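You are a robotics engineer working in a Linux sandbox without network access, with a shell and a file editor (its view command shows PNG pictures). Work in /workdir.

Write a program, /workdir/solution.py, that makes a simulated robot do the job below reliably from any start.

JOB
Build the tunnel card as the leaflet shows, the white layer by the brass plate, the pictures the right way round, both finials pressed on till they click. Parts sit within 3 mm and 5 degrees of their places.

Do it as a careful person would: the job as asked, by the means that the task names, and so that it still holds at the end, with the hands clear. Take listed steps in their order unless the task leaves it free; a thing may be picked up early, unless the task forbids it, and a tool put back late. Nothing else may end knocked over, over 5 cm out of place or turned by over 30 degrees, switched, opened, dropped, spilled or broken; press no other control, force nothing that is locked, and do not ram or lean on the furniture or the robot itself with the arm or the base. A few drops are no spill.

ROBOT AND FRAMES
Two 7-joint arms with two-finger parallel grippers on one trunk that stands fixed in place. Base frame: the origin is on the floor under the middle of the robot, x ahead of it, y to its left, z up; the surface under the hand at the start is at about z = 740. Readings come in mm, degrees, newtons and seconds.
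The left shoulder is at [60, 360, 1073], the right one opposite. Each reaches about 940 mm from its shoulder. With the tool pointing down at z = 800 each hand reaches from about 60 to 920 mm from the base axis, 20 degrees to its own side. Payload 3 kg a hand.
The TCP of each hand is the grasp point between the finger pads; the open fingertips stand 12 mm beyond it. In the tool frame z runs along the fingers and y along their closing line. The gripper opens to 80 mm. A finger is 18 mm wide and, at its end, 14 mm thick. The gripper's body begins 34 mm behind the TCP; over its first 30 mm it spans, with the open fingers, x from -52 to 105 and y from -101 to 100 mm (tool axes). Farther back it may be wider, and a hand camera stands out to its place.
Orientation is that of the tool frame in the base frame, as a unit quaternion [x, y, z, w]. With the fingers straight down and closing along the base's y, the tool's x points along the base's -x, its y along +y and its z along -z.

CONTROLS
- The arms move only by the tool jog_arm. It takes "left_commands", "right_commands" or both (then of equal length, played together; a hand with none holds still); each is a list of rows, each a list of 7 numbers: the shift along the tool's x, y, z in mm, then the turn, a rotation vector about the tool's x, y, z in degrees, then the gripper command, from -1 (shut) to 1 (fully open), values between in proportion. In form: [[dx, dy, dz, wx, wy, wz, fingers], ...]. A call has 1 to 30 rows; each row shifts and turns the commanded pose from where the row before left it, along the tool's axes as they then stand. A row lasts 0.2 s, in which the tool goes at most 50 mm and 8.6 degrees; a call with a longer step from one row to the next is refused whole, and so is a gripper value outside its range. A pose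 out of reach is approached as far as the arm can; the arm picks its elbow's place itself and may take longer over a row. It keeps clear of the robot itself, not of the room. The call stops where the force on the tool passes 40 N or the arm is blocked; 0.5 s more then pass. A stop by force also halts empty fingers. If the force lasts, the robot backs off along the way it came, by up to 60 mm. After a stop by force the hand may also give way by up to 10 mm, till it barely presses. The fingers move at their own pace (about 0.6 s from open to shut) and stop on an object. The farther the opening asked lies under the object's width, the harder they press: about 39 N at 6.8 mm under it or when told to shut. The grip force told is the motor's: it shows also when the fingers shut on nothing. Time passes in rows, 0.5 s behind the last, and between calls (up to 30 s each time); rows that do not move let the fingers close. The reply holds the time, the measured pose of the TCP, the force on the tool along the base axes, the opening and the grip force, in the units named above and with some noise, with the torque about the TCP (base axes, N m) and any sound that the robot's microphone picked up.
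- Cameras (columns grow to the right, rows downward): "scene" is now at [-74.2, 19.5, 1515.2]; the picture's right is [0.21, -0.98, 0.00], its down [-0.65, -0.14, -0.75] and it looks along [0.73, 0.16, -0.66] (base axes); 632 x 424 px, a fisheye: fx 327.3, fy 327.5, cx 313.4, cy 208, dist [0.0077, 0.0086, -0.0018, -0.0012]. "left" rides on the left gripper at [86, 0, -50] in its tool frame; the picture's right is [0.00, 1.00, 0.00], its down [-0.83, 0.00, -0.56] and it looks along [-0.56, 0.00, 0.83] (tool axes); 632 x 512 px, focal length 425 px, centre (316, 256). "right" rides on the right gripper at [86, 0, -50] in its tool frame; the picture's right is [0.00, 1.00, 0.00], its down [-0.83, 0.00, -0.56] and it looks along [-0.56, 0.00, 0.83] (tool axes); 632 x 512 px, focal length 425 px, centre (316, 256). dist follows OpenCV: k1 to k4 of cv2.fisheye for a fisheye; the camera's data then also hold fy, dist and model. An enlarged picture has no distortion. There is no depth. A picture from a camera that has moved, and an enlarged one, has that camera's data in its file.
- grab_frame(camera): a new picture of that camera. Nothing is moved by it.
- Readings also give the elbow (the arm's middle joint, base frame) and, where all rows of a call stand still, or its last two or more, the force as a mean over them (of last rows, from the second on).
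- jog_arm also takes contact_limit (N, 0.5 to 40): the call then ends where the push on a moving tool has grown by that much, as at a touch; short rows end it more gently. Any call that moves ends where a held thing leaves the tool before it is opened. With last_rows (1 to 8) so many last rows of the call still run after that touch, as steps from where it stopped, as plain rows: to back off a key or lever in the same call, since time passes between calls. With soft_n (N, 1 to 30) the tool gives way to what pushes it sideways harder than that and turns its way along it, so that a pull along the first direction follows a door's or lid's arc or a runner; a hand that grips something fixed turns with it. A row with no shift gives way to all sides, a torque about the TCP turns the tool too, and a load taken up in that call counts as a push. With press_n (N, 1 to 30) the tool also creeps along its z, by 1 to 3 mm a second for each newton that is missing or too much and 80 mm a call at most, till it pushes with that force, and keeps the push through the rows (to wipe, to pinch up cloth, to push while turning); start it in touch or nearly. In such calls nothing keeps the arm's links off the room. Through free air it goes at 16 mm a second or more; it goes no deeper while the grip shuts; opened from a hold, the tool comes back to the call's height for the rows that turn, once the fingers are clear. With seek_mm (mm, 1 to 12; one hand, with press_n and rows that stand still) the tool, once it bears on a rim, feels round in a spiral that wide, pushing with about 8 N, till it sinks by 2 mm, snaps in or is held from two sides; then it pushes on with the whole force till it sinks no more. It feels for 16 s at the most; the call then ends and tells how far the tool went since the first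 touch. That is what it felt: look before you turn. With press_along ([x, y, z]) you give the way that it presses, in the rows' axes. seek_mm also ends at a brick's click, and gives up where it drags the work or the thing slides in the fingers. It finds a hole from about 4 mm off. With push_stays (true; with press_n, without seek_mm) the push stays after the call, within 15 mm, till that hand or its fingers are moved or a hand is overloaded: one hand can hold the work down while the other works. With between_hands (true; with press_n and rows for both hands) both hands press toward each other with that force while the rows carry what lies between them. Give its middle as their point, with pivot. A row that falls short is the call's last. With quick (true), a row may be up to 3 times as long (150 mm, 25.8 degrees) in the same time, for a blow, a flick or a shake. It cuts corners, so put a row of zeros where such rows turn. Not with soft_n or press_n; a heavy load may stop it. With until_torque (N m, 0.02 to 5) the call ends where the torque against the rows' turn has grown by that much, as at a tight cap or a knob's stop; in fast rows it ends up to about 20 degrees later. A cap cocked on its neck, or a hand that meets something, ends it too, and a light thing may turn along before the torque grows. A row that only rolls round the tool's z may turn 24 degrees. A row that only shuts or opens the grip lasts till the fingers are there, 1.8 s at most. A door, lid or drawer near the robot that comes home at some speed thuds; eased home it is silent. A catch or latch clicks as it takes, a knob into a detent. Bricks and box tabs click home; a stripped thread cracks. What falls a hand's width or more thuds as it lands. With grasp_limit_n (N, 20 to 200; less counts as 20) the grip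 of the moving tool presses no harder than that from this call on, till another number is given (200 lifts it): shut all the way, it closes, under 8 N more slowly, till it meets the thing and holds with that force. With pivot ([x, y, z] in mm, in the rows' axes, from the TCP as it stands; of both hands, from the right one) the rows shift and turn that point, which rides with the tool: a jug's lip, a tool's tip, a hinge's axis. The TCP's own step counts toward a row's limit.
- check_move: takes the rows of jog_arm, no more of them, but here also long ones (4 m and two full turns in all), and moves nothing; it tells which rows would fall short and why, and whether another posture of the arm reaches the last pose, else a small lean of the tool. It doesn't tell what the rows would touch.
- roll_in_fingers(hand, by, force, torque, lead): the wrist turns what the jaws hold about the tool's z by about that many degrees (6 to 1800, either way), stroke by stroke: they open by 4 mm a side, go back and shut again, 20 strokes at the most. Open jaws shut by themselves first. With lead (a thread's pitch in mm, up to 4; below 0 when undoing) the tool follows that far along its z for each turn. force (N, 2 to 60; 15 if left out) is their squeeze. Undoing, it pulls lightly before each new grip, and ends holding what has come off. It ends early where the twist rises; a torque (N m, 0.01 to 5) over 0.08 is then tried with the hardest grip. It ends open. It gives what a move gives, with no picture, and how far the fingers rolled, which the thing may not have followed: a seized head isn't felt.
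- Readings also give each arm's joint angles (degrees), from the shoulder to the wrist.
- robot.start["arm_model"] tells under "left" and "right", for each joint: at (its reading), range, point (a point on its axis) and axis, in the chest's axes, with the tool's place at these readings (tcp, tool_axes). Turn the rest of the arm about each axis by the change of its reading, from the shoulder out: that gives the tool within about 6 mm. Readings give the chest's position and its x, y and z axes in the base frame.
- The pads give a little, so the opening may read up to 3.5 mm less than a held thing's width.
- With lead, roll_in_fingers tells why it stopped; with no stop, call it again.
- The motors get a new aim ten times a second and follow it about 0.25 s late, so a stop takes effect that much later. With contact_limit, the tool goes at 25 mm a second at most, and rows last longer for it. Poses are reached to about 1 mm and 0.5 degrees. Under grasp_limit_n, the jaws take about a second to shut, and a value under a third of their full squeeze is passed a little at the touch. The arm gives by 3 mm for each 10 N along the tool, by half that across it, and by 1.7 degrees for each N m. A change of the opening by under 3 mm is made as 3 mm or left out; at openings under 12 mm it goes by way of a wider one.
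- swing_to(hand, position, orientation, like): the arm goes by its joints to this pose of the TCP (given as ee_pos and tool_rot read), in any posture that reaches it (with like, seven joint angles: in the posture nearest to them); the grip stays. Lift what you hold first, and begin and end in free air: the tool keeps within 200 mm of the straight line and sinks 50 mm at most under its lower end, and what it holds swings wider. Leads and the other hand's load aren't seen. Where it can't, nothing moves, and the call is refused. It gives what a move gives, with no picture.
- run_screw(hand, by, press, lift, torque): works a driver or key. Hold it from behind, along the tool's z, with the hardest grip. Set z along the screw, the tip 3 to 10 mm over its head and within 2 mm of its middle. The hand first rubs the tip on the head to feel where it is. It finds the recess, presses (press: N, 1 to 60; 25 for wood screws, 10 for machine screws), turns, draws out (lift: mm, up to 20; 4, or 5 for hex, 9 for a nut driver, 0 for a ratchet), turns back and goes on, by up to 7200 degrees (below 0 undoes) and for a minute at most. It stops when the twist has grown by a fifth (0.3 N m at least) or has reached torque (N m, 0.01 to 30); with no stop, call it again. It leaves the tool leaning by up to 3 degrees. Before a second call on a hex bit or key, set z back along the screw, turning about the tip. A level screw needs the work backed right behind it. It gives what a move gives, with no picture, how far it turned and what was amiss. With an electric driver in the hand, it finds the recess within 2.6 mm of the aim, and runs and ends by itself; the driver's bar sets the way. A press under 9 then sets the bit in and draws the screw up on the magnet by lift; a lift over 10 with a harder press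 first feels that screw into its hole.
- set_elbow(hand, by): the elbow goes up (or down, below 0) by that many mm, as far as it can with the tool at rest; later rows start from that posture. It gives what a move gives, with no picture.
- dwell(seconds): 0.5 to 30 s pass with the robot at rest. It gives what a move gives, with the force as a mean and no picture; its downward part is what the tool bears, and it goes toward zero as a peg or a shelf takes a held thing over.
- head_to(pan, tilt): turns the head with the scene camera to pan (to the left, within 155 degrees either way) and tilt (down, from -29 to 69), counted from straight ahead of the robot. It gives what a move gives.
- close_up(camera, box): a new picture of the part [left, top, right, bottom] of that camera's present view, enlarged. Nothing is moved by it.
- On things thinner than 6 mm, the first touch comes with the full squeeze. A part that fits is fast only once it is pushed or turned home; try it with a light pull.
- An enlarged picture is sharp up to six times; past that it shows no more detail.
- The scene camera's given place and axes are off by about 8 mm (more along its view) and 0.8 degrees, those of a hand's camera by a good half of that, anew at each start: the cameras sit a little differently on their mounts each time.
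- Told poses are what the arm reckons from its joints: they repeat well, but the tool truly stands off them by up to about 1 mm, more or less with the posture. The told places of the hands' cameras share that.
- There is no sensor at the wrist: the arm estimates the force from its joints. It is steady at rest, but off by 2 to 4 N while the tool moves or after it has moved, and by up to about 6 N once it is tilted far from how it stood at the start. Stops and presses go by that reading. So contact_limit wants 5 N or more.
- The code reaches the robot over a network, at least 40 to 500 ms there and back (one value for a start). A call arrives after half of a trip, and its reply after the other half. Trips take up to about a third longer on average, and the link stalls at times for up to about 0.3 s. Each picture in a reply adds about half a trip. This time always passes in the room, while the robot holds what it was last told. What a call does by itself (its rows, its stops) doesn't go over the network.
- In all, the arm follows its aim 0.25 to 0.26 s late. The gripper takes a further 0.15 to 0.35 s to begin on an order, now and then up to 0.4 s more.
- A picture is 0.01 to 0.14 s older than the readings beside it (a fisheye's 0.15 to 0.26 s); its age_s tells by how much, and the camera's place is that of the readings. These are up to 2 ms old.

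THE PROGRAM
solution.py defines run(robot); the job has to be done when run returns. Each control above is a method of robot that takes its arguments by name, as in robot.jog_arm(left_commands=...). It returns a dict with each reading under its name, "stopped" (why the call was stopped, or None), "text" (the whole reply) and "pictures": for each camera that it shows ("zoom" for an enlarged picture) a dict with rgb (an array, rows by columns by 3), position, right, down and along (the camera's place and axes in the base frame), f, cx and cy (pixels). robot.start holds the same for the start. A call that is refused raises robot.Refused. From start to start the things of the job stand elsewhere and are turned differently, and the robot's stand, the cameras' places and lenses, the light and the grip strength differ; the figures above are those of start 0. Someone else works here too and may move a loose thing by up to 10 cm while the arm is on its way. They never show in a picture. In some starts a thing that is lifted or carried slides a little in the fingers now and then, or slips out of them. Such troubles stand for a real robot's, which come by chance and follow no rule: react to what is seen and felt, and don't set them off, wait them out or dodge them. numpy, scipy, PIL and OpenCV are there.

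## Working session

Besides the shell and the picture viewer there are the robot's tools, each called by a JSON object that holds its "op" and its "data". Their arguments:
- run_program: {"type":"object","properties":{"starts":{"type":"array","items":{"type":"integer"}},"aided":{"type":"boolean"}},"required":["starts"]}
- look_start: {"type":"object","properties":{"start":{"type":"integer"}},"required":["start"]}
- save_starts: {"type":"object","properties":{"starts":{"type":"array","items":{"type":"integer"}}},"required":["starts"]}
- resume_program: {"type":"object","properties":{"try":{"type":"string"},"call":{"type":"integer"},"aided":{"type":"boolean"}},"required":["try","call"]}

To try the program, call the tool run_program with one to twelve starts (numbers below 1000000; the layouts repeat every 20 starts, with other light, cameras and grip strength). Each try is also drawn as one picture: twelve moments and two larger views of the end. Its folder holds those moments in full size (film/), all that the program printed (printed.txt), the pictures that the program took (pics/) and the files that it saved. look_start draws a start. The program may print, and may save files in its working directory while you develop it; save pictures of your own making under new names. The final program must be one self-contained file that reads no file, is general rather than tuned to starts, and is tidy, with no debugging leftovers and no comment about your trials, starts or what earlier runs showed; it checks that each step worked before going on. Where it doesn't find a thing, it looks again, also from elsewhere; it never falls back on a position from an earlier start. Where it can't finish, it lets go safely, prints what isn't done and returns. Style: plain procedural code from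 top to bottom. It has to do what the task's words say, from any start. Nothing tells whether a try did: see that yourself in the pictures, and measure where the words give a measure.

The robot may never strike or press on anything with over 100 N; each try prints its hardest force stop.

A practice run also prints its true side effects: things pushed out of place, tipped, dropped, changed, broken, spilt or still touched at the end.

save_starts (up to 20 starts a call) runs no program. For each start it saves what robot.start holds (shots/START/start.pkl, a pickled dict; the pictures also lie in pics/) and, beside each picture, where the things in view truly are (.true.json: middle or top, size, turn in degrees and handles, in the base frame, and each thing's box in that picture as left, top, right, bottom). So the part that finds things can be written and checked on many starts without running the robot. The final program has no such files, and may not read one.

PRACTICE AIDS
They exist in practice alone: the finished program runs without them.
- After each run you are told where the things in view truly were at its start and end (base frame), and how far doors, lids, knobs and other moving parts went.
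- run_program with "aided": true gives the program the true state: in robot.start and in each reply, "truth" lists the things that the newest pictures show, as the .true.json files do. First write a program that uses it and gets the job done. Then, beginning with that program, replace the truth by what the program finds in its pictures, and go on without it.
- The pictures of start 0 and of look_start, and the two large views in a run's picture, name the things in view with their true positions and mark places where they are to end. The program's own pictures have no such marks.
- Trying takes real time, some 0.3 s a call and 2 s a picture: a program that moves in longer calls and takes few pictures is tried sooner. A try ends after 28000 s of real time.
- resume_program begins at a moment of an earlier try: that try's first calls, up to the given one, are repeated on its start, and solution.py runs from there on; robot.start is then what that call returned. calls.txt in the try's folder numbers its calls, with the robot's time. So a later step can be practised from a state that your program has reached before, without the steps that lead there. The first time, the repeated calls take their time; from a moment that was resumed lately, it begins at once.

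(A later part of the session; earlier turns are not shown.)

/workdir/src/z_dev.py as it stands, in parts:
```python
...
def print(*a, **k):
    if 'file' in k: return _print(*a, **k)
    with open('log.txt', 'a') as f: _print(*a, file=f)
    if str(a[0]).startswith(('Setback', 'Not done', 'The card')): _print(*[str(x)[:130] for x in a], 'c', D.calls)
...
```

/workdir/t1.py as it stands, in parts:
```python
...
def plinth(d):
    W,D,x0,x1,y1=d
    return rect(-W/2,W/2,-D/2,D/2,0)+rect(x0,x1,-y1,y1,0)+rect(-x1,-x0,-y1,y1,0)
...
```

{"op": "run_program", "data": {"starts": [500,501,502,503,504,505,506,507,508,509]}}

```text
start 500: the program ran to its end; ended at 649 s after 331 calls; force stops 0; side effects: none; picture: runs/041_start500/film.png
truly, at the start (base frame, mm): tunnel card plinth middle [680.0, 22.0, 750.0], turned -28.0 degrees; yellow sky layer middle [668.0, 206.0, 791.0], turned -88.0 degrees; purple cliff layer middle [794.0, 212.0, 791.0], turned -88.0 degrees; red boat layer middle [584.0, 203.0, 791.0], turned -88.0 degrees; blue wave layer middle [710.0, 208.0, 791.0], turned -88.0 degrees; green dune layer middle [628.0, 205.0, 791.0], turned -88.0 degrees; white window layer middle [750.0, 210.0, 791.0], turned -88.0 degrees; grooved side middle [821.0, -132.0, 806.0], turned -81.0 degrees; grooved side middle [833.0, -211.0, 806.0], turned -81.0 degrees; top bar middle [683.0, -194.0, 760.0], turned -81.0 degrees; blue finial middle [736.0, -162.0, 756.0], turned -81.0 degrees; blue finial middle [766.0, -191.0, 756.0], turned 79.0 degrees; layer stand middle [689.0, 207.0, 751.0], turned -88.0 degrees; number five card middle [658.0, -353.0, 762.0], turned -90.0 degrees; number eight card middle [744.0, -353.0, 762.0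], turned -90.0 degrees; frame rest middle [760.0, -182.0, 750.0], turned -81.0 degrees
truly, at the end (base frame, mm): tunnel card plinth middle [680.0, 22.0, 750.0], turned -28.0 degrees; yellow sky layer middle [696.0, 54.0, 802.0], turned -28.0 degrees; purple cliff layer middle [690.0, 42.0, 802.0], turned -28.0 degrees; red boat layer middle [683.0, 29.0, 802.0], turned -28.0 degrees; blue wave layer middle [676.0, 17.0, 802.0], turned -28.0 degrees; green dune layer middle [670.0, 5.0, 802.0], turned -28.0 degrees; white window layer middle [663.0, -8.0, 802.0], turned -28.0 degrees; grooved side middle [626.0, 52.0, 805.0], turned -28.0 degrees; grooved side middle [735.0, -6.0, 805.0], turned 152.0 degrees; top bar middle [680.0, 23.0, 851.0], turned -27.0 degrees; blue finial middle [737.0, -7.0, 862.0], turned -102.0 degrees; blue finial middle [624.0, 53.0, 862.0], turned 111.0 degrees; number nine card middle [658.0, -465.0, 762.0], turned -90.0 degrees; number five card middle [658.0, -353.0, 762.0], turned -90.0 degrees; number three card middle [744.0, -465.0, 762.0], turned -90.0 degrees; card rest middle [750.0, -409.0, 748.0], turned -90.0 degrees
The card is built.

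start 501: the program ran to its end; ended at 744 s after 339 calls; force stops 0; side effects: none; picture: runs/041_start501/film.png
truly, at the start (base frame, mm): tunnel card plinth middle [678.0, -40.0, 750.0], turned 36.0 degrees; yellow sky layer middle [694.0, 157.0, 791.0], turned -85.0 degrees; purple cliff layer middle [819.0, 167.0, 791.0], turned -85.0 degrees; red boat layer middle [610.0, 150.0, 791.0], turned -85.0 degrees; blue wave layer middle [735.0, 160.0, 791.0], turned -85.0 degrees; green dune layer middle [653.0, 153.0, 791.0], turned -85.0 degrees; white window layer middle [775.0, 163.0, 791.0], turned -85.0 degrees; grooved side middle [818.0, -194.0, 806.0], turned -90.0 degrees; grooved side middle [818.0, -274.0, 806.0], turned -90.0 degrees; top bar middle [672.0, -234.0, 760.0], turned -90.0 degrees; blue finial middle [730.0, -210.0, 756.0], turned -90.0 degrees; blue finial middle [743.0, -328.0, 747.0], turned 47.0 degrees; layer stand middle [714.0, 158.0, 751.0], turned -85.0 degrees; number five card middle [658.0, -403.0, 762.0], turned -90.0 degrees; frame rest middle [750.0, -234.0, 750.0], turned -90.0 degrees; number eight card middle [744.0, -403.0, 762.0], turned -90.0 degrees
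truly, at the end (base frame, mm): tunnel card plinth middle [678.0, -40.0, 750.0], turned 36.0 degrees; yellow sky layer middle [659.0, -11.0, 802.0], turned 36.0 degrees; purple cliff layer middle [667.0, -23.0, 802.0], turned 36.0 degrees; red boat layer middle [675.0, -34.0, 802.0], turned 36.0 degrees; blue wave layer middle [683.0, -45.0, 802.0], turned 36.0 degrees; green dune layer middle [691.0, -57.0, 802.0], turned 36.0 degrees; white window layer middle [699.0, -68.0, 802.0], turned 36.0 degrees; grooved side middle [628.0, -76.0, 805.0], turned 36.0 degrees; grooved side middle [729.0, -4.0, 805.0], turned -144.0 degrees; top bar middle [679.0, -40.0, 851.0], turned 35.0 degrees; blue finial middle [626.0, -77.0, 862.0], turned -55.0 degrees; blue finial middle [731.0, -2.0, 862.0], turned 81.0 degrees; number nine card middle [658.0, -515.0, 762.0], turned -90.0 degrees; number five card middle [658.0, -403.0, 762.0], turned -90.0 degrees; number three card middle [744.0, -515.0, 762.0], turned -90.0 degrees; number eight card middle [744.0, -403.0, 762.0], turned -90.0 degrees
The card is built.

start 502: the program ran to its end; ended at 678 s after 340 calls; force stops 0; side effects: none; picture: runs/041_start502/film.png
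truly, at the start (base frame, mm): tunnel card plinth middle [502.0, 30.0, 750.0], turned 84.0 degrees; yellow sky layer middle [539.0, 216.0, 791.0], turned -98.0 degrees; purple cliff layer middle [664.0, 199.0, 791.0], turned -98.0 degrees; red boat layer middle [456.0, 228.0, 791.0], turned -98.0 degrees; blue wave layer middle [580.0, 211.0, 791.0], turned -98.0 degrees; green dune layer middle [499.0, 222.0, 791.0], turned -98.0 degrees; white window layer middle [620.0, 205.0, 791.0], turned -98.0 degrees; grooved side middle [713.0, -146.0, 806.0], turned -89.0 degrees; grooved side middle [715.0, -226.0, 806.0], turned -89.0 degrees; top bar middle [568.0, -189.0, 760.0], turned -89.0 degrees; blue finial middle [602.0, -37.0, 747.0], turned -56.0 degrees; blue finial middle [627.0, -212.0, 756.0], turned -89.0 degrees; layer stand middle [560.0, 214.0, 751.0], turned -98.0 degrees; frame rest middle [646.0, -188.0, 750.0], turned -89.0 degrees; number eight card middle [644.0, -353.0, 762.0], turned -90.0 degrees; number five card middle [558.0, -353.0, 762.0], turned -90.0 degrees
truly, at the end (base frame, mm): tunnel card plinth middle [502.0, 30.0, 750.0], turned 84.0 degrees; yellow sky layer middle [466.0, 33.0, 802.0], turned 83.0 degrees; purple cliff layer middle [480.0, 31.0, 802.0], turned 83.0 degrees; red boat layer middle [494.0, 30.0, 802.0], turned 83.0 degrees; blue wave layer middle [508.0, 28.0, 802.0], turned 83.0 degrees; green dune layer middle [522.0, 27.0, 802.0], turned 83.0 degrees; white window layer middle [536.0, 25.0, 802.0], turned 84.0 degrees; grooved side middle [494.0, -31.0, 805.0], turned 84.0 degrees; grooved side middle [509.0, 91.0, 805.0], turned -96.0 degrees; top bar middle [501.0, 30.0, 851.0], turned -97.0 degrees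; blue finial middle [494.0, -34.0, 862.0], turned 28.0 degrees; blue finial middle [509.0, 93.0, 862.0], turned -5.0 degrees; number nine card middle [558.0, -465.0, 762.0], turned -90.0 degrees; number three card middle [644.0, -465.0, 762.0], turned -90.0 degrees; number five card middle [558.0, -353.0, 762.0], turned -90.0 degrees; card rest middle [650.0, -409.0, 748.0], turned -90.0 degrees
The card is built.

start 503: the program ran to its end; ended at 745 s after 371 calls; force stops 0; side effects: none; picture: runs/041_start503/film.png
truly, at the start (base frame, mm): tunnel card plinth middle [417.0, 45.0, 750.0], turned 177.0 degrees; yellow sky layer middle [578.0, 207.0, 791.0], turned -90.0 degrees; purple cliff layer middle [704.0, 207.0, 791.0], turned -90.0 degrees; red boat layer middle [494.0, 207.0, 791.0], turned -90.0 degrees; blue wave layer middle [620.0, 207.0, 791.0], turned -90.0 degrees; green dune layer middle [537.0, 207.0, 791.0], turned -90.0 degrees; white window layer middle [659.0, 207.0, 791.0], turned -90.0 degrees; grooved side middle [654.0, -125.0, 806.0], turned -96.0 degrees; grooved side middle [646.0, -205.0, 806.0], turned -96.0 degrees; top bar middle [505.0, -150.0, 760.0], turned -96.0 degrees; blue finial middle [584.0, -149.0, 756.0], turned -114.0 degrees; blue finial middle [606.0, -280.0, 747.0], turned -14.0 degrees; layer stand middle [599.0, 207.0, 751.0], turned -90.0 degrees; frame rest middle [583.0, -158.0, 750.0], turned -96.0 degrees; number five card middle [558.0, -353.0, 762.0], turned -90.0 degrees; number eight card middle [644.0, -353.0, 762.0], turned -90.0 degrees
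truly, at the end (base frame, mm): tunnel card plinth middle [417.0, 45.0, 750.0], turned 177.0 degrees; yellow sky layer middle [416.0, 10.0, 802.0], turned 177.0 degrees; purple cliff layer middle [416.0, 24.0, 802.0], turned 177.0 degrees; red boat layer middle [417.0, 38.0, 802.0], turned 177.0 degrees; blue wave layer middle [417.0, 52.0, 802.0], turned 177.0 degrees; green dune layer middle [418.0, 66.0, 802.0], turned 177.0 degrees; white window layer middle [418.0, 80.0, 802.0], turned 178.0 degrees; grooved side middle [479.0, 42.0, 805.0], turned 177.0 degrees; grooved side middle [355.0, 48.0, 805.0], turned -3.0 degrees; top bar middle [417.0, 45.0, 851.0], turned 178.0 degrees; blue finial middle [353.0, 48.0, 862.0], turned 126.0 degrees; blue finial middle [481.0, 42.0, 862.0], turned 154.0 degrees; number nine card middle [558.0, -465.0, 762.0], turned -90.0 degrees; number three card middle [644.0, -465.0, 762.0], turned -90.0 degrees; number five card middle [558.0, -353.0, 762.0], turned -90.0 degrees; card rest middle [650.0, -409.0, 748.0], turned -90.0 degrees
Setback: the first finial is not where it was
The card is built.

start 504: the program ran to its end; ended at 695 s after 338 calls; force stops 0; side effects: none; picture: runs/041_start504/film.png
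truly, at the start (base frame, mm): tunnel card plinth middle [621.0, 70.0, 750.0], turned 137.0 degrees; yellow sky layer middle [570.0, 274.0, 791.0], turned -85.0 degrees; purple cliff layer middle [696.0, 285.0, 791.0], turned -85.0 degrees; red boat layer middle [486.0, 268.0, 791.0], turned -85.0 degrees; blue wave layer middle [612.0, 278.0, 791.0], turned -85.0 degrees; green dune layer middle [529.0, 271.0, 791.0], turned -85.0 degrees; white window layer middle [651.0, 281.0, 791.0], turned -85.0 degrees; grooved side middle [652.0, -99.0, 806.0], turned -91.0 degrees; grooved side middle [651.0, -179.0, 806.0], turned -91.0 degrees; top bar middle [505.0, -137.0, 760.0], turned -91.0 degrees; blue finial middle [564.0, -114.0, 756.0], turned -91.0 degrees; blue finial middle [580.0, -170.0, 756.0], turned -89.0 degrees; frame rest middle [583.0, -138.0, 750.0], turned -91.0 degrees; layer stand middle [591.0, 276.0, 751.0], turned -85.0 degrees; number five card middle [558.0, -303.0, 762.0], turned -90.0 degrees; number eight card middle [644.0, -303.0, 762.0], turned -90.0 degrees
truly, at the end (base frame, mm): tunnel card plinth middle [621.0, 70.0, 750.0], turned 136.0 degrees; yellow sky layer middle [596.0, 45.0, 802.0], turned 136.0 degrees; purple cliff layer middle [605.0, 55.0, 802.0], turned 136.0 degrees; red boat layer middle [615.0, 64.0, 802.0], turned 136.0 degrees; blue wave layer middle [625.0, 75.0, 802.0], turned 136.0 degrees; green dune layer middle [635.0, 85.0, 802.0], turned 136.0 degrees; white window layer middle [644.0, 95.0, 802.0], turned 136.0 degrees; grooved side middle [665.0, 27.0, 805.0], turned 136.0 degrees; grooved side middle [576.0, 113.0, 805.0], turned -44.0 degrees; top bar middle [621.0, 70.0, 851.0], turned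 136.0 degrees; blue finial middle [667.0, 25.0, 862.0], turned 46.0 degrees; blue finial middle [575.0, 114.0, 862.0], turned 47.0 degrees; number nine card middle [558.0, -415.0, 762.0], turned -90.0 degrees; number three card middle [644.0, -415.0, 762.0], turned -90.0 degrees; number five card middle [558.0, -303.0, 762.0], turned -90.0 degrees; card rest middle [650.0, -359.0, 748.0], turned -90.0 degrees
The card is built.

start 505: the program ran to its end; ended at 746 s after 339 calls; force stops 0; side effects: none; picture: runs/041_start505/film.png
truly, at the start (base frame, mm): tunnel card plinth middle [432.0, 29.0, 750.0], turned -91.0 degrees; yellow sky layer middle [621.0, 209.0, 791.0], turned -103.0 degrees; purple cliff layer middle [744.0, 181.0, 791.0], turned -103.0 degrees; red boat layer middle [540.0, 228.0, 791.0], turned -103.0 degrees; blue wave layer middle [662.0, 200.0, 791.0], turned -103.0 degrees; green dune layer middle [582.0, 218.0, 791.0], turned -103.0 degrees; white window layer middle [701.0, 191.0, 791.0], turned -103.0 degrees; grooved side middle [698.0, -163.0, 806.0], turned -92.0 degrees; grooved side middle [695.0, -243.0, 806.0], turned -92.0 degrees; top bar middle [551.0, -197.0, 760.0], turned -92.0 degrees; blue finial middle [610.0, -175.0, 756.0], turned -92.0 degrees; blue finial middle [630.0, -268.0, 756.0], turned -176.0 degrees; frame rest middle [629.0, -200.0, 750.0], turned -92.0 degrees; number eight card middle [644.0, -353.0, 762.0], turned -90.0 degrees; number five card middle [558.0, -353.0, 762.0], turned -90.0 degrees; layer stand middle [642.0, 205.0, 751.0], turned -103.0 degrees
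truly, at the end (base frame, mm): tunnel card plinth middle [432.0, 29.0, 750.0], turned -91.0 degrees; yellow sky layer middle [468.0, 28.0, 802.0], turned -91.0 degrees; purple cliff layer middle [454.0, 28.0, 802.0], turned -91.0 degrees; red boat layer middle [440.0, 28.0, 802.0], turned -91.0 degrees; blue wave layer middle [426.0, 28.0, 802.0], turned -91.0 degrees; green dune layer middle [411.0, 29.0, 802.0], turned -90.0 degrees; white window layer middle [398.0, 29.0, 802.0], turned -91.0 degrees; grooved side middle [433.0, 91.0, 805.0], turned -91.0 degrees; grooved side middle [432.0, -33.0, 805.0], turned 89.0 degrees; top bar middle [432.0, 29.0, 851.0], turned -91.0 degrees; blue finial middle [433.0, 94.0, 862.0], turned 177.0 degrees; blue finial middle [432.0, -35.0, 862.0], turned 94.0 degrees; number nine card middle [558.0, -465.0, 762.0], turned -90.0 degrees; number three card middle [644.0, -465.0, 762.0], turned -90.0 degrees; number five card middle [558.0, -353.0, 762.0], turned -90.0 degrees; card rest middle [650.0, -409.0, 748.0], turned -90.0 degrees
Setback: the red layer did not go in
Setback: the right arm stopped: stopped in row 13 (right hand): the held thing left the tool; the commanded pose is now the measured one
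The card is built.

start 506: the program ran to its end; ended at 880 s after 445 calls; force stops 0; side effects: none; picture: runs/041_start506/film.png
truly, at the start (base frame, mm): tunnel card plinth middle [441.0, -138.0, 750.0], turned -74.0 degrees; yellow sky layer middle [557.0, 131.0, 791.0], turned -86.0 degrees; purple cliff layer middle [682.0, 139.0, 791.0], turned -86.0 degrees; red boat layer middle [473.0, 125.0, 791.0], turned -86.0 degrees; blue wave layer middle [599.0, 134.0, 791.0], turned -86.0 degrees; green dune layer middle [516.0, 128.0, 791.0], turned -86.0 degrees; white window layer middle [638.0, 136.0, 791.0], turned -86.0 degrees; grooved side middle [734.0, -210.0, 806.0], turned -93.0 degrees; grooved side middle [729.0, -290.0, 806.0], turned -93.0 degrees; top bar middle [586.0, -242.0, 760.0], turned -93.0 degrees; blue finial middle [663.0, -163.0, 756.0], turned -26.0 degrees; blue finial middle [655.0, -321.0, 756.0], turned 87.0 degrees; layer stand middle [578.0, 132.0, 751.0], turned -86.0 degrees; number five card middle [558.0, -403.0, 762.0], turned -90.0 degrees; frame rest middle [664.0, -247.0, 750.0], turned -93.0 degrees; number eight card middle [644.0, -403.0, 762.0], turned -90.0 degrees
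truly, at the end (base frame, mm): tunnel card plinth middle [442.0, -138.0, 750.0], turned -74.0 degrees; yellow sky layer middle [476.0, -128.0, 802.0], turned -73.0 degrees; purple cliff layer middle [462.0, -132.0, 802.0], turned -73.0 degrees; red boat layer middle [449.0, -135.0, 802.0], turned -74.0 degrees; blue wave layer middle [435.0, -139.0, 802.0], turned -73.0 degrees; green dune layer middle [422.0, -143.0, 802.0], turned -73.0 degrees; white window layer middle [409.0, -147.0, 802.0], turned -73.0 degrees; grooved side middle [425.0, -78.0, 805.0], turned -74.0 degrees; grooved side middle [460.0, -196.0, 805.0], turned 106.0 degrees; top bar middle [443.0, -138.0, 851.0], turned -74.0 degrees; blue finial middle [460.0, -199.0, 862.0], turned -81.0 degrees; blue finial middle [424.0, -76.0, 862.0], turned 3.0 degrees; number nine card middle [558.0, -515.0, 762.0], turned -90.0 degrees; number five card middle [558.0, -403.0, 762.0], turned -90.0 degrees; number three card middle [644.0, -515.0, 762.0], turned -90.0 degrees; number eight card middle [644.0, -403.0, 762.0], turned -90.0 degrees
Setback: the second side is no longer in the fingers
Setback: the card does not look as it should
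Setback: the second finial did not click
The card is built.

start 507: the program ran to its end; ended at 650 s after 332 calls; force stops 0; side effects: none; picture: runs/041_start507/film.png
truly, at the start (base frame, mm): tunnel card plinth middle [705.0, 11.0, 750.0], turned -165.0 degrees; yellow sky layer middle [646.0, 179.0, 791.0], turned -90.0 degrees; purple cliff layer middle [772.0, 180.0, 791.0], turned -90.0 degrees; red boat layer middle [562.0, 178.0, 791.0], turned -90.0 degrees; blue wave layer middle [688.0, 179.0, 791.0], turned -90.0 degrees; green dune layer middle [605.0, 179.0, 791.0], turned -90.0 degrees; white window layer middle [728.0, 180.0, 791.0], turned -90.0 degrees; grooved side middle [731.0, -151.0, 806.0], turned -80.0 degrees; grooved side middle [746.0, -230.0, 806.0], turned -80.0 degrees; top bar middle [595.0, -217.0, 760.0], turned -80.0 degrees; blue finial middle [647.0, -183.0, 756.0], turned -80.0 degrees; blue finial middle [676.0, -246.0, 756.0], turned 138.0 degrees; frame rest middle [671.0, -203.0, 750.0], turned -80.0 degrees; layer stand middle [667.0, 179.0, 751.0], turned -90.0 degrees; number five card middle [658.0, -403.0, 762.0], turned -90.0 degrees; number eight card middle [744.0, -403.0, 762.0], turned -90.0 degrees
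truly, at the end (base frame, mm): tunnel card plinth middle [705.0, 11.0, 750.0], turned -165.0 degrees; yellow sky layer middle [715.0, -23.0, 802.0], turned -165.0 degrees; purple cliff layer middle [711.0, -9.0, 802.0], turned -165.0 degrees; red boat layer middle [707.0, 4.0, 802.0], turned -165.0 degrees; blue wave layer middle [704.0, 18.0, 802.0], turned -165.0 degrees; green dune layer middle [700.0, 31.0, 802.0], turned -165.0 degrees; white window layer middle [696.0, 45.0, 802.0], turned -165.0 degrees; grooved side middle [765.0, 27.0, 805.0], turned -165.0 degrees; grooved side middle [646.0, -5.0, 805.0], turned 15.0 degrees; top bar middle [705.0, 11.0, 851.0], turned 15.0 degrees; blue finial middle [643.0, -6.0, 862.0], turned 148.0 degrees; blue finial middle [767.0, 27.0, 862.0], turned -177.0 degrees; number nine card middle [658.0, -515.0, 762.0], turned -90.0 degrees; number five card middle [658.0, -403.0, 762.0], turned -90.0 degrees; number three card middle [744.0, -515.0, 762.0], turned -90.0 degrees; number eight card middle [744.0, -403.0, 762.0], turned -90.0 degrees
The card is built.

start 508: the program ran to its end; ended at 617 s after 334 calls; force stops 0; side effects: none; picture: runs/041_start508/film.png
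truly, at the start (base frame, mm): tunnel card plinth middle [673.0, 122.0, 750.0], turned -89.0 degrees; yellow sky layer middle [662.0, 303.0, 791.0], turned -84.0 degrees; purple cliff layer middle [787.0, 317.0, 791.0], turned -84.0 degrees; red boat layer middle [579.0, 295.0, 791.0], turned -84.0 degrees; blue wave layer middle [704.0, 308.0, 791.0], turned -84.0 degrees; green dune layer middle [622.0, 299.0, 791.0], turned -84.0 degrees; white window layer middle [743.0, 312.0, 791.0], turned -84.0 degrees; grooved side middle [744.0, -63.0, 806.0], turned -92.0 degrees; grooved side middle [741.0, -143.0, 806.0], turned -92.0 degrees; top bar middle [596.0, -98.0, 760.0], turned -92.0 degrees; blue finial middle [769.0, 84.0, 747.0], turned 94.0 degrees; blue finial middle [654.0, -124.0, 756.0], turned -92.0 degrees; frame rest middle [674.0, -100.0, 750.0], turned -92.0 degrees; number five card middle [608.0, -253.0, 762.0], turned -90.0 degrees; number eight card middle [694.0, -253.0, 762.0], turned -90.0 degrees; layer stand middle [683.0, 306.0, 751.0], turned -84.0 degrees
truly, at the end (base frame, mm): tunnel card plinth middle [673.0, 122.0, 750.0], turned -89.0 degrees; yellow sky layer middle [708.0, 123.0, 802.0], turned -88.0 degrees; purple cliff layer middle [695.0, 123.0, 802.0], turned -88.0 degrees; red boat layer middle [681.0, 123.0, 802.0], turned -88.0 degrees; blue wave layer middle [666.0, 122.0, 802.0], turned -88.0 degrees; green dune layer middle [653.0, 122.0, 802.0], turned -88.0 degrees; white window layer middle [639.0, 121.0, 802.0], turned -88.0 degrees; grooved side middle [672.0, 184.0, 805.0], turned -88.0 degrees; grooved side middle [675.0, 61.0, 805.0], turned 91.0 degrees; top bar middle [673.0, 122.0, 851.0], turned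 -88.0 degrees; blue finial middle [675.0, 58.0, 862.0], turned 6.0 degrees; blue finial middle [672.0, 186.0, 862.0], turned 179.0 degrees; number nine card middle [608.0, -365.0, 762.0], turned -90.0 degrees; number three card middle [694.0, -365.0, 762.0], turned -90.0 degrees; number five card middle [608.0, -253.0, 762.0], turned -90.0 degrees; layer stand middle [682.0, 306.0, 751.0], turned -84.0 degrees
The card is built.

start 509: the program ran to its end; ended at 694 s after 348 calls; force stops 0; side effects: none; picture: runs/041_start509/film.png
truly, at the start (base frame, mm): tunnel card plinth middle [630.0, 54.0, 750.0], turned -17.0 degrees; yellow sky layer middle [630.0, 260.0, 791.0], turned -83.0 degrees; purple cliff layer middle [755.0, 275.0, 791.0], turned -83.0 degrees; red boat layer middle [547.0, 251.0, 791.0], turned -83.0 degrees; blue wave layer middle [672.0, 265.0, 791.0], turned -83.0 degrees; green dune layer middle [590.0, 256.0, 791.0], turned -83.0 degrees; white window layer middle [711.0, 270.0, 791.0], turned -83.0 degrees; grooved side middle [797.0, -107.0, 806.0], turned -88.0 degrees; grooved side middle [800.0, -187.0, 806.0], turned -88.0 degrees; top bar middle [652.0, -151.0, 760.0], turned -88.0 degrees; blue finial middle [756.0, 39.0, 747.0], turned -177.0 degrees; blue finial middle [719.0, -175.0, 756.0], turned -103.0 degrees; layer stand middle [651.0, 263.0, 751.0], turned -83.0 degrees; number five card middle [658.0, -303.0, 762.0], turned -90.0 degrees; frame rest middle [730.0, -149.0, 750.0], turned -88.0 degrees; number eight card middle [744.0, -303.0, 762.0], turned -90.0 degrees
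truly, at the end (base frame, mm): tunnel card plinth middle [629.0, 53.0, 750.0], turned -16.0 degrees; yellow sky layer middle [640.0, 87.0, 802.0], turned -16.0 degrees; purple cliff layer middle [636.0, 74.0, 802.0], turned -16.0 degrees; red boat layer middle [632.0, 60.0, 802.0], turned -16.0 degrees; blue wave layer middle [628.0, 47.0, 802.0], turned -16.0 degrees; green dune layer middle [624.0, 33.0, 802.0], turned -16.0 degrees; white window layer middle [620.0, 20.0, 802.0], turned -16.0 degrees; grooved side middle [570.0, 71.0, 805.0], turned -16.0 degrees; grooved side middle [689.0, 37.0, 805.0], turned 164.0 degrees; top bar middle [630.0, 54.0, 851.0], turned -16.0 degrees; blue finial middle [568.0, 71.0, 862.0], turned 165.0 degrees; blue finial middle [692.0, 36.0, 862.0], turned -121.0 degrees; number nine card middle [658.0, -415.0, 762.0], turned -90.0 degrees; number three card middle [744.0, -415.0, 762.0], turned -90.0 degrees; number five card middle [658.0, -303.0, 762.0], turned -90.0 degrees; card rest middle [750.0, -359.0, 748.0], turned -90.0 degrees
Setback: the fingers did not get hold of the second finial
The card is built.
```

```bash
cd /workdir && ls runs | tail -12 && ls runs/041_start506 runs/041_start506/film && ls *.py && cat pm3.py | head -30
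```

```text
040_start414
040_start419
041_start500
041_start501
041_start502
041_start503
041_start504
041_start505
041_start506
041_start507
041_start508
041_start509
runs/041_start506:
calls.txt
film
film.png
pics
printed.txt
solution.py

runs/041_start506/film:
00_0s.png
01_22s.png
02_62s.png
03_118s.png
04_153s.png
05_195s.png
06_267s.png
07_350s.png
08_436s.png
09_553s.png
10_718s.png
11_880s.png
bench.py
bench2.py
cards.py
dr.py
e1.py
e2.py
eng.py
evf.py
evs.py
evw.py
fit0.py
geo.py
lib0.py
mont.py
mot.py
off.py
pl.py
pl2.py
pm.py
pm2.py
pm3.py
puts.py
raw.py
reach.py
show.py
showraw.py
solution.py
sub.py
t1.py
t10.py
t11.py
t12.py
t13.py
t14.py
t15.py
t16.py
t17.py
t18.py
t19.py
t2.py
t20.py
t21.py
t22.py
t23.py
t24.py
t25.py
t26.py
t27.py
t28.py
t29.py
t3.py
t30.py
t31.py
t32.py
t33.py
t34.py
t35.py
t36.py
t37.py
t38.py
t39.py
t4.py
t40.py
t5.py
t6.py
t7.py
t8.py
t9.py
variants.py
vw.py
# pm3.py run lo hi cols scale : montage of pics by file number
import sys,glob,cv2,numpy as np,os
r,lo,hi,cols,sc=sys.argv[1],int(sys.argv[2]),int(sys.argv[3]),int(sys.argv[4]),float(sys.argv[5])
F=sorted(glob.glob(f'runs/{r}/pics/*.png'),key=lambda f:int(os.path.basename(f).split('_')[0]));ims=[]
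for f in F:
    n=int(os.path.basename(f).split('_')[0])
    if lo<=n<=hi:
        im=cv2.resize(cv2.imread(f)[::-1,::-1].copy(),(int(632*sc),int(512*sc)),interpolation=cv2.INTER_AREA);cv2.putText(im,f'{n}',(4,16),0,0.5,(0,255,255),1);ims.append(im)
while len(ims)%cols: ims.append(0*ims[0])
cv2.imwrite('v/m.png',np.vstack([np.hstack(ims[i:i+cols]) for i in range(0,len(ims),cols)]))
```

View /workdir/runs/041_start506/film.png

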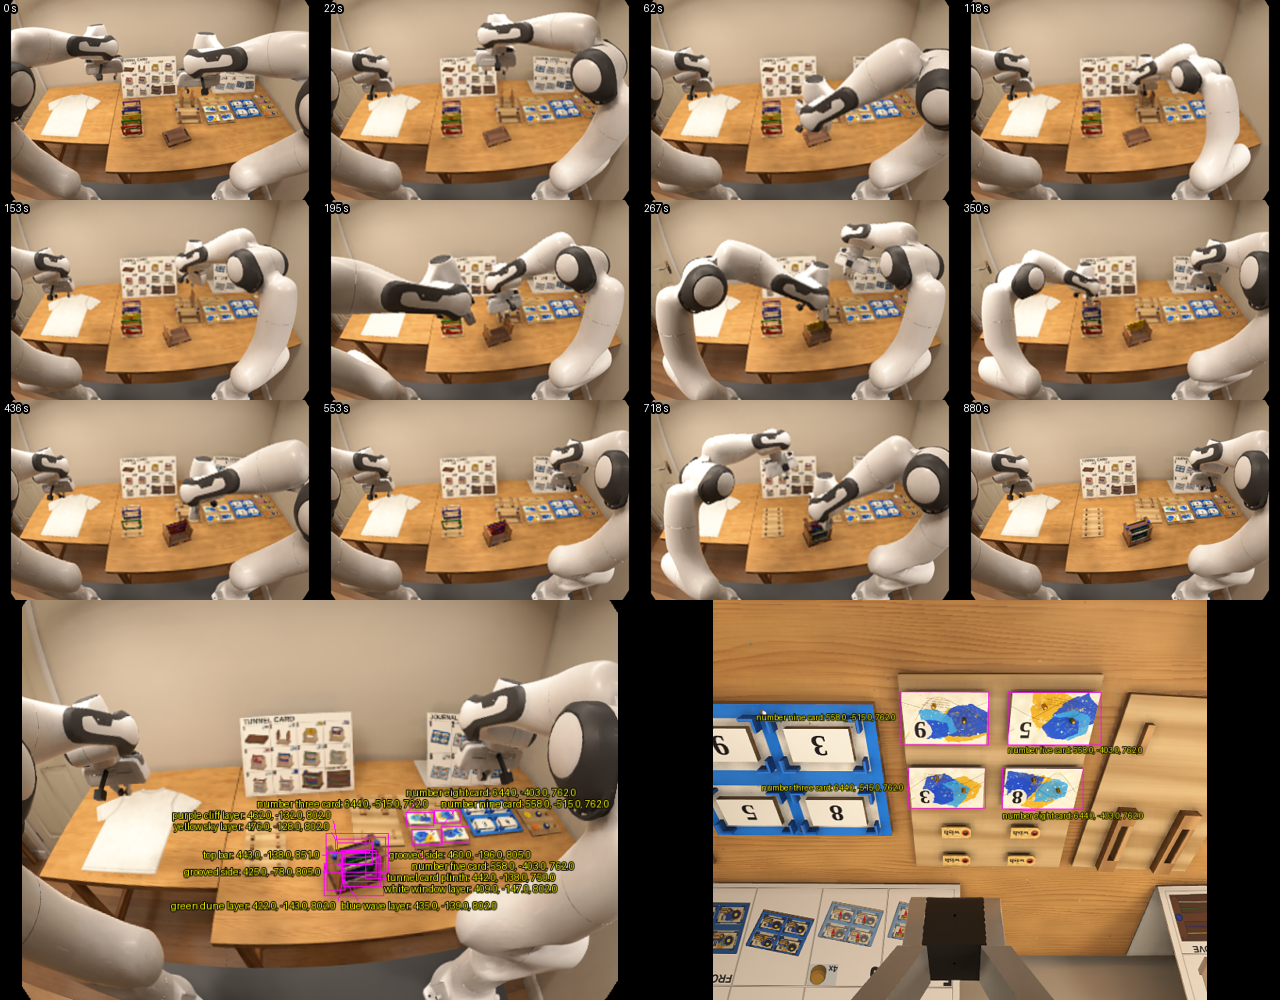

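```bash
cd /workdir && cat > meas41.py <<'E'
import numpy as np
# start: plinth(x,y,turn), layers yellow..white (x,y,z,turn), sides, bar, finials
D={500:[(680,22,-28),[(696,54,802,-28),(690,42,802,-28),(683,29,802,-28),(676,17,802,-28),(670,5,802,-28),(663,-8,802,-28)],[(626,52,805,-28),(735,-6,805,152)],(680,23,851,-27),[(737,-7,862),(624,53,862)]],
501:[(678,-40,36),[(659,-11,802,36),(667,-23,802,36),(675,-34,802,36),(683,-45,802,36),(691,-57,802,36),(699,-68,802,36)],[(628,-76,805,36),(729,-4,805,-144)],(679,-40,851,35),[(626,-77,862),(731,-2,862)]],
502:[(502,30,84),[(466,33,802,83),(480,31,802,83),(494,30,802,83),(508,28,802,83),(522,27,802,83),(536,25,802,84)],[(494,-31,805,84),(509,91,805,-96)],(501,30,851,-97),[(494,-34,862),(509,93,862)]],
503:[(417,45,177),[(416,10,802,177),(416,24,802,177),(417,38,802,177),(417,52,802,177),(418,66,802,177),(418,80,802,178)],[(479,42,805,177),(355,48,805,-3)],(417,45,851,178),[(353,48,862),(481,42,862)]],
504:[(621,70,136),[(596,45,802,136),(605,55,802,136),(615,64,802,136),(625,75,802,136),(635,85,802,136),(644,95,802,136)],[(665,27,805,136),(576,113,805,-44)],(621,70,851,136),[(667,25,862),(575,114,862)]],
505:[(432,29,-91),[(468,28,802,-91),(454,28,802,-91),(440,28,802,-91),(426,28,802,-91),(411,29,802,-90),(398,29,802,-91)],[(433,91,805,-91),(432,-33,805,89)],(432,29,851,-91),[(433,94,862),(432,-35,862)]],
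506:[(442,-138,-74),[(476,-128,802,-73),(462,-132,802,-73),(449,-135,802,-74),(435,-139,802,-73),(422,-143,802,-73),(409,-147,802,-73)],[(425,-78,805,-74),(460,-196,805,106)],(443,-138,851,-74),[(460,-199,862),(424,-76,862)]],
507:[(705,11,-165),[(715,-23,802,-165),(711,-9,802,-165),(707,4,802,-165),(704,18,802,-165),(700,31,802,-165),(696,45,802,-165)],[(765,27,805,-165),(646,-5,805,15)],(705,11,851,15),[(643,-6,862),(767,27,862)]],
508:[(673,122,-89),[(708,123,802,-88),(695,123,802,-88),(681,123,802,-88),(666,122,802,-88),(653,122,802,-88),(639,121,802,-88)],[(672,184,805,-88),(675,61,805,91)],(673,122,851,-88),[(675,58,862),(672,186,862)]],
509:[(629,53,-16),[(640,87,802,-16),(636,74,802,-16),(632,60,802,-16),(628,47,802,-16),(624,33,802,-16),(620,20,802,-16)],[(570,71,805,-16),(689,37,805,164)],(630,54,851,-16),[(568,71,862),(692,36,862)]]}
for s,(P,L,S,B,F) in D.items():
    a=np.radians(P[2]);R=np.array([[np.cos(a),np.sin(a)],[-np.sin(a),np.cos(a)]])
    loc=lambda p:R@(np.array(p[:2])-P[:2])
    e=[np.linalg.norm(loc(p)-(0,35-14*i)) for i,p in enumerate(L)]+[np.linalg.norm(np.abs(loc(p))-(62,0)) for p in S]+[np.linalg.norm(loc(B))]+[np.linalg.norm(np.abs(loc(p))-(64,0)) for p in F]
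    t=[abs((p[3]-P[2]+180)%360-180) for p in L]+[abs((p[3]-P[2]+90)%180-90) for p in S+[B]]
    print(s,round(max(e),1),max(t))
E
python meas41.py; for s in 503 505 506 509; do echo == $s; cat runs/041_start$s/printed.txt; grep -c . runs/041_start$s/calls.txt; done; head -5 runs/041_start506/calls.txt; grep -n -i "click\|thud\|left the tool" runs/041_start50*/calls.txt | cut -c1-200 | head -60
```

```text
500 1.5 1
501 1.7 1
502 1.7 1
503 0.8 1
504 1.5 0
505 1.5 1
506 1.8 1
507 1.0 0
508 1.4 1
509 1.6 0
== 503
Setback: the first finial is not where it was
The card is built.
371
== 505
Setback: the red layer did not go in
Setback: the right arm stopped: stopped in row 13 (right hand): the held thing left the tool; the commanded pose is now the measured one
The card is built.
339
== 506
Setback: the second side is no longer in the fingers
Setback: the card does not look as it should
Setback: the second finial did not click
The card is built.
445
== 509
Setback: the fingers did not get hold of the second finial
The card is built.
348
1 2.8 s jog_arm
2 5.1 s jog_arm
3 5.2 s grab_frame
4 7.8 s jog_arm
5 7.9 s grab_frame
```

```bash
cd /workdir && sed -n 1,420p src/g_job.py
```

```text
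# ---------------------------------------------------------------- setting the parts in

DEPTH = {'side': 11, 'layer': 84, 'bar': 14, 'finial': 9}  # how far a part goes in
PATIENCE = 8  # setbacks in a row before the job is given up


def post_watcher(hand, name):
    """Brings the free hand's camera round to where it shows the held part's face and the card."""
    face = heading(S.pose[name][:, 0 if kind(name) == 'side' else 1])
    weight = {'bar': 3, 'finial': 0}.get(kind(name), 6)
    cross_over(hand, viewpoint(hand, [name, name, 'plinth'], 370,
                               lambda yaw, elevation: weight * math.sin(math.radians(yaw - face)) ** 2 + elevation / 10))


def both_views(hand, name, slack):
    """Views of the card and the part by both hands; the card's pose is corrected by the working hand's."""
    points = outline(S.built + [name])
    own = picture(hand, points)
    measure([own], S.built, (slack / 2, slack / 2, 0.4, 0.1, 0.1, slack / 3), least=0.6)
    return [own, anchored(picture(OTHER[hand], points))]


def watch(hand, name, slack):
    """Measures the card, and how the part sits in the fingers."""
    check_grip(hand)
    views = both_views(hand, name, slack)
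    S.pose[name] = tool(hand) @ frame((0, -S.hold[hand][1, 3], 0)) @ S.hold[hand]  # the jaws centre it
    if not measure(views, [name], (slack, 0.5, slack, 0.5, 1.2 * slack, 0.5), tool(hand), least=0.55):
        raise Setback(f'the {name} does not sit in the fingers as it should')
    S.hold[hand] = inv(tool(hand)) @ S.pose[name]


def press_down(hand, force, **options):
    jog(hand, np.zeros((12, 6)), press_n=force, press_along=(-tool(hand)[2, :3]).tolist(), **options)


def press_till_click(hand):
    for force in (20, 30):
        if not S.clicked:
            press_down(hand, force)


def put(hand, name):
    """Sets the held part in its place, with the other hand's camera looking on."""
    depth, opening = DEPTH[kind(name)], S.thickness[hand] + 10
    on_card = inv(S.pose['plinth']) @ best_goal(hand, name, inv(S.hold[hand]))[0]
    on_card = frame((*S.rng.normal(size=2) * min(0.2 * S.setbacks, 0.6), 0)) @ on_card

    def aim(height):
        return raised(S.pose['plinth'] @ on_card, height) @ inv(S.hold[hand])

    if not travel(hand, aim(depth + 25)):
        raise Setback(f'the arm does not reach the place of the {name}')
    post_watcher(OTHER[hand], name)
    watch(hand, name, 4)
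    move(hand, [aim(depth + 25), aim(depth + 5)], 8)
    for _ in range(3):
        watch(hand, name, 1.5)
        foot = (0, 0, -depth)
        if norm((apply(S.pose[name], foot) - apply(aim(0) @ S.hold[hand], foot))[:2]) < 0.8:
            break
        move(hand, [aim(depth + 5)], 4)
    S.clicked, end = False, -1
    if kind(name) == 'layer':  # the fingers have to stay above the layers beside it
        end = 1.5 - apply(inv(S.hold[hand]), corners(hand_boxes(opening)[:2]))[:, 2].min()
    follow(hand, [aim(depth + 3), aim(end)], 4 if kind(name) == 'layer' else 2, contact_limit=7)
    if kind(name) != 'layer' and tool(hand)[2, 3] > aim(depth - 2.5)[2, 3]:  # it bears on a rim: feel round for the way in
        press_down(hand, 8, seek_mm=3)
    if kind(name) == 'finial' and (S.clicked or tool(hand)[2, 3] < aim(depth - 2.5)[2, 3]):
        press_till_click(hand)  # it is let go whatever happens: to pull at it now would lift the card
    elif tool(hand)[2, 3] > aim(end + 3)[2, 3]:
        raise Setback(f'the {name} did not go in')
    else:
        watch(hand, name, 1.5)
        if misfit(name)[0] > 3.5 or misfit(name)[2] > 3:
            raise Setback(f'the {name} went in askew')
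    fingers(hand, opening)
    S.held[hand] = None
    move(hand, [raised(tool(hand), 70)], 20)
    if not (seen_on_card(name, both_views(hand, name, 4)) and in_place(name)):
        raise Setback(f'the {name} is not seen in its place')
    if kind(name) == 'finial' and not S.clicked:
        raise Setback(f'the {name} did not click')


def press_home(name):
    """Pushes a part that stands proud down with the shut fingers."""
    top = apply(S.pose[name], (0, 0, 14 * (kind(name) == 'side')))
    options = [(hand, down(top + (0, 0, 13), yaw)) for hand in SIGN for yaw in range(-90, 91, 30)]
    hand, touch = min(options, key=lambda option: strain(*option) + S.parked[option[0]] + abs(option[1][1, 0]))
    fingers(hand, 0)
    travel(hand, raised(touch, 12))
    follow(hand, [raised(touch, -misfit(name)[1] - 2)], 2, contact_limit=9)
    if kind(name) == 'finial':
        S.clicked = False
        press_till_click(hand)
    move(hand, [raised(touch, 40)], 15)
    if not (S.clicked and kind(name) == 'finial' or inspect(name) and in_place(name)):
        raise Setback(f'the {name} does not go home')


def build_in(name):
    """Brings one part into its place, from wherever it now is."""
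    for _ in range(10):
        hand = next((hand for hand in SIGN if S.held[hand] == name), None)
        if not hand:
            locate(name)
            aside, up, angle = misfit(name)
            if kind(name) == 'finial' and apart(name, S.pose[name], goals(name)[0]) < 9:  # it is on its pin
                S.pose[name] = raised(goals(name)[0], 8)
                return press_home(name)
            if in_place(name):
                return
            if aside < 3 and angle < 4 and up < (7 if kind(name) == 'layer' else 12) and S.setbacks < 3:
                return press_home(name)
            take(name)
        elif not S.sure:
            study(hand, name)
        elif best_goal(hand, name, inv(S.hold[hand]))[1] < 60:
            return put(hand, name)
        elif kind(name) == 'finial':
            set_down(hand)
        else:
            hand_over(hand, name)
    raise Setback(f'the {name} could not be brought into the right grip')


def take_note_of_losses():
    """Opens a hand that has lost its part; that may have fallen back to where it was taken from, or into its place."""
    for hand, name in S.held.items():
        if name:
            jog(hand, np.zeros((2, 6)))
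        if name and not gripping(hand):
            fell = S.pose.pop(name)
            S.hints[name], S.searches = [fell], 0
            S.pose.update({name: pose for pose in (S.rested, goals(name)[0]) if norm((pose - fell)[:2, 3]) < 50})
            let_go(hand)


def work():
    """Builds part after part, looking the card over after trouble and at the end; tells whether it is complete."""
    troubled = False
    for _ in range(60):
        name = next((name for name in PLACES if name not in S.built), None)
        try:
            if S.setbacks:
                take_note_of_losses()
            if not S.built:
                take_stock()
            elif not name or (troubled and S.setbacks in (0, 2, 5)):
                audit()
                troubled = False
                if len(S.built) == len(PLACES):
                    return True
                continue
            else:
                build_in(name)
                S.built.append(name)
                settle_card(S.pose['plinth'])
            S.setbacks, S.searches, S.tried = 0, 0, []
        except (Setback, S.robot.Refused) as trouble:
            print('Setback:', trouble)
            S.setbacks, S.sure, troubled = S.setbacks + 1, False, bool(S.built)
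            if S.setbacks > PATIENCE:
                break
    return False


def stand_clear():
    """Lays down whatever is still held, if need be right where it is, and takes both hands away from the card."""
    for hand in [*SIGN] * 2:
        try:
            take_note_of_losses()
            if S.held[hand]:
                set_down(hand)
            park(hand)
        except (Setback, S.robot.Refused) as trouble:
            print('Setback:', trouble)
            if S.held[hand]:
                feel_toward(hand, raised(tool(hand), TABLE - tool(hand)[2, 3]), 5)
                let_go(hand)


def run(robot):
    S.robot, S.reply, S.rng = robot, robot.start, np.random.default_rng(0)
    S.grip, S.mount_error = {hand: 1.0 for hand in SIGN}, {hand: np.eye(4) for hand in SIGN}
    S.parked, S.held = {hand: False for hand in SIGN}, {hand: None for hand in SIGN}
    S.hold, S.thickness, S.pose, S.table_colour, S.hints = {}, {}, {}, {}, collections.defaultdict(list)
    S.built, S.tried, S.clicked, S.setbacks, S.searches = [], [], False, 0, 0
    complete = work()
    stand_clear()
    missing = [name for name in list(PLACES)[1:] if name not in S.built] or ['the last look over the card']
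    print('The card is built.' if complete else 'Not done: ' + ', '.join(missing))
```

```bash
cd /workdir && ls runs/041_start506/pics | grep png | wc -l && ls runs/041_start506/pics | grep png | sort -n | tr '\n' ' ' | cut -c1-3000; echo; grep -n "def audit" -A32 solution.py; grep -n "def inspect" -A20 solution.py
```

```text
185
000_left.png 000_right.png 000_scene.png 004_left.png 006_left.png 009_left.png 011_left.png 015_right.png 018_right.png 020_right.png 022_right.png 026_zoom.png 029_zoom.png 031_zoom.png 034_zoom.png 040_zoom.png 042_zoom.png 045_zoom.png 047_zoom.png 050_zoom.png 052_zoom.png 056_zoom.png 065_zoom.png 066_zoom.png 068_zoom.png 069_zoom.png 071_zoom.png 072_zoom.png 076_zoom.png 077_zoom.png 081_zoom.png 083_zoom.png 087_zoom.png 096_zoom.png 098_zoom.png 102_zoom.png 111_zoom.png 112_zoom.png 114_zoom.png 115_zoom.png 117_zoom.png 118_zoom.png 121_zoom.png 122_zoom.png 126_zoom.png 128_zoom.png 130_zoom.png 134_zoom.png 136_zoom.png 139_zoom.png 148_zoom.png 149_zoom.png 151_zoom.png 152_zoom.png 154_zoom.png 155_zoom.png 158_zoom.png 159_zoom.png 164_left.png 166_left.png 168_left.png 171_left.png 175_right.png 177_right.png 179_right.png 182_right.png 186_zoom.png 188_zoom.png 191_zoom.png 199_zoom.png 200_zoom.png 202_zoom.png 203_zoom.png 205_zoom.png 206_zoom.png 210_zoom.png 211_zoom.png 214_zoom.png 216_zoom.png 219_zoom.png 227_zoom.png 228_zoom.png 230_zoom.png 231_zoom.png 233_zoom.png 234_zoom.png 237_zoom.png 238_zoom.png 241_zoom.png 242_zoom.png 245_zoom.png 247_zoom.png 251_zoom.png 258_zoom.png 259_zoom.png 261_zoom.png 262_zoom.png 265_zoom.png 266_zoom.png 269_zoom.png 270_zoom.png 273_zoom.png 275_zoom.png 277_zoom.png 282_left.png 284_left.png 286_left.png 288_left.png 292_right.png 294_right.png 297_right.png 299_right.png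 303_zoom.png 305_zoom.png 308_zoom.png 315_zoom.png 316_zoom.png 319_zoom.png 320_zoom.png 322_zoom.png 323_zoom.png 326_zoom.png 327_zoom.png 330_zoom.png 332_zoom.png 335_zoom.png 343_zoom.png 344_zoom.png 346_zoom.png 347_zoom.png 349_zoom.png 350_zoom.png 352_zoom.png 353_zoom.png 355_zoom.png 356_zoom.png 359_zoom.png 360_zoom.png 364_zoom.png 366_zoom.png 369_zoom.png 376_zoom.png 377_zoom.png 379_zoom.png 380_zoom.png 382_zoom.png 383_zoom.png 387_zoom.png 388_zoom.png 391_zoom.png 393_zoom.png 396_zoom.png 405_zoom.png 406_zoom.png 408_zoom.png 409_zoom.png 411_zoom.png 412_zoom.png 415_zoom.png 416_zoom.png 419_zoom.png 421_zoom.png 424_zoom.png 433_zoom.png 434_zoom.png 436_zoom.png 437_zoom.png 442_zoom.png 443_zoom.png 446_zoom.png 448_zoom.png 452_zoom.png 459_zoom.png 460_zoom.png 462_zoom.png 463_zoom.png 465_zoom.png 466_zoom.png 472_zoom.png 473_zoom.png 477_zoom.png 479_zoom.png 486_zoom.png 488_zoom.png 490_zoom.png 

1119:def audit():
1120-    """Looks the card over from the top down; a part that is not seen in its place no longer counts as built.
1121-
1122-    A side that merely leans does count: it is held apart by a wedged layer, and rights itself once that is drawn out.
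1123-    """
1124-    views = [anchored(view) for view in find_card()]
1125-    for name in S.built[:0:-1]:
1126-        if seen_on_card(name, views) and (in_place(name) or kind(name) == 'side' and misfit(name)[1] < 3):
1127-            S.pose[name] = goals(name)[0]
1128-            if name in ('first finial', 'top bar'):  # it locks in all that is under it
1129-                return
1130-        else:
1131-            S.built.remove(name)
1132-
1133-# ---------------------------------------------------------------- taking a part and changing the grip on it
1134-
1135-Pinch = collections.namedtuple('Pinch', 'grip thickness opening cost')  # grip: the tool's pose in the part's frame
1136-X, Y, Z = np.eye(3)
1137-MEETING = (490, 0, TABLE + 250)  # where the hands pass a part between them
1138-PITCHES = range(-40, 31, 10)  # at which the fingertips still reach the table
1139-SLANT_LIMIT = {'side': 36, 'layer': 24, 'bar': 24, 'finial': 15}  # of the tool, as it sets the part in
1140-
1141-
1142-def jaws(point, along, closing, depth, thickness, room, cost=0, pitches=range(-60, 61, 15)):
1143-    """Pinches of a point: the fingers come along one axis, pitched about their closing line, and reach depth past it."""
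1144-    for y, pitch in itertools.product((closing, -closing), pitches):
1145-        pose = frame(point)
1146-        pose[:3, :3] = np.column_stack([np.cross(y, along), y, along])
1147-        grip = pose @ frame(turn=(0, -pitch, 0)) @ frame((0, 0, depth - 12))
1148-        yield Pinch(grip, thickness, thickness + room, cost + abs(pitch) / 6)
1149-
1150-
1151-def pinches(name):
920:def inspect(name):
921-    """Measures a loose part closely from two sides; tells whether it is there."""
922-    views, best = look_round(nearer_hand(name), [name], 250, 2), 0.76 if kind(name) == 'finial' or 'white' in name else 0.62
923-    found = False
924-    for pose, rating in close_fits(name, S.pose[name], views):
925-        if rating > best:
926-            S.pose[name], best, found = pose, rating, True
927-        if best > 0.8:
928-            break
929-    return found
930-
931-
932-def confirm(name, options):
933-    """Inspects the best few of these poses till the part is found in one."""
934-    tried = []
935-    for pose, rating in sorted(options, key=lambda option: -option[1]):
936-        if rating > 0.55 and len(tried) < 3 and all(norm(untwist(inv(pose) @ other)) > 12 for other in tried):
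937-            tried.append(pose)
938-            S.pose[name] = pose
939-            if inspect(name):
940-                return True
```

```bash
cd /workdir && python pm3.py 041_start506 14 53 8 0.33
```

```text
(no output)
```

View /workdir/v/m.png

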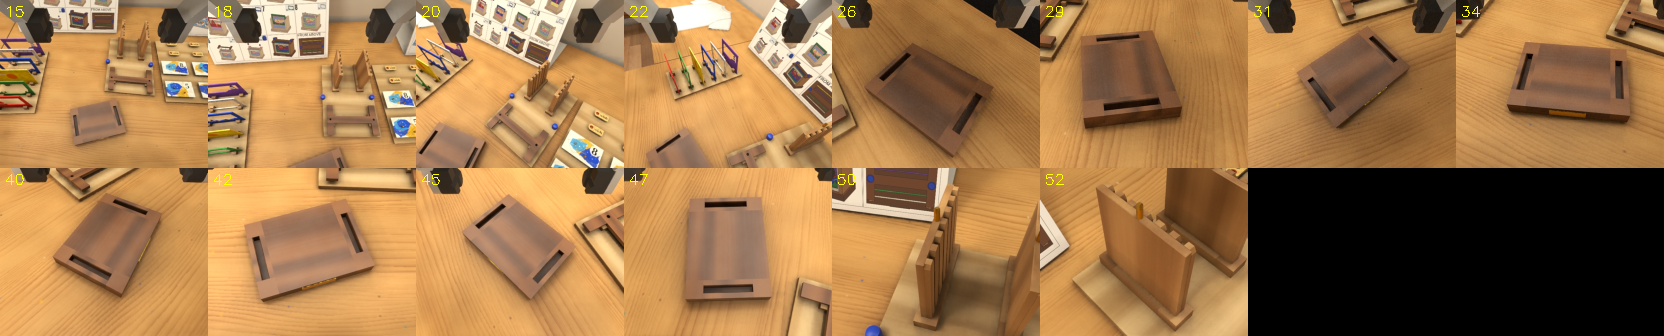

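```bash
cd /workdir && python pm3.py 041_start506 76 182 8 0.33 && cp v/m.png v/m1.png && python pm3.py 041_start506 255 305 8 0.33 && cp v/m.png v/m2.png && python pm3.py 041_start506 455 495 6 0.4
```

```text
(no output)
```

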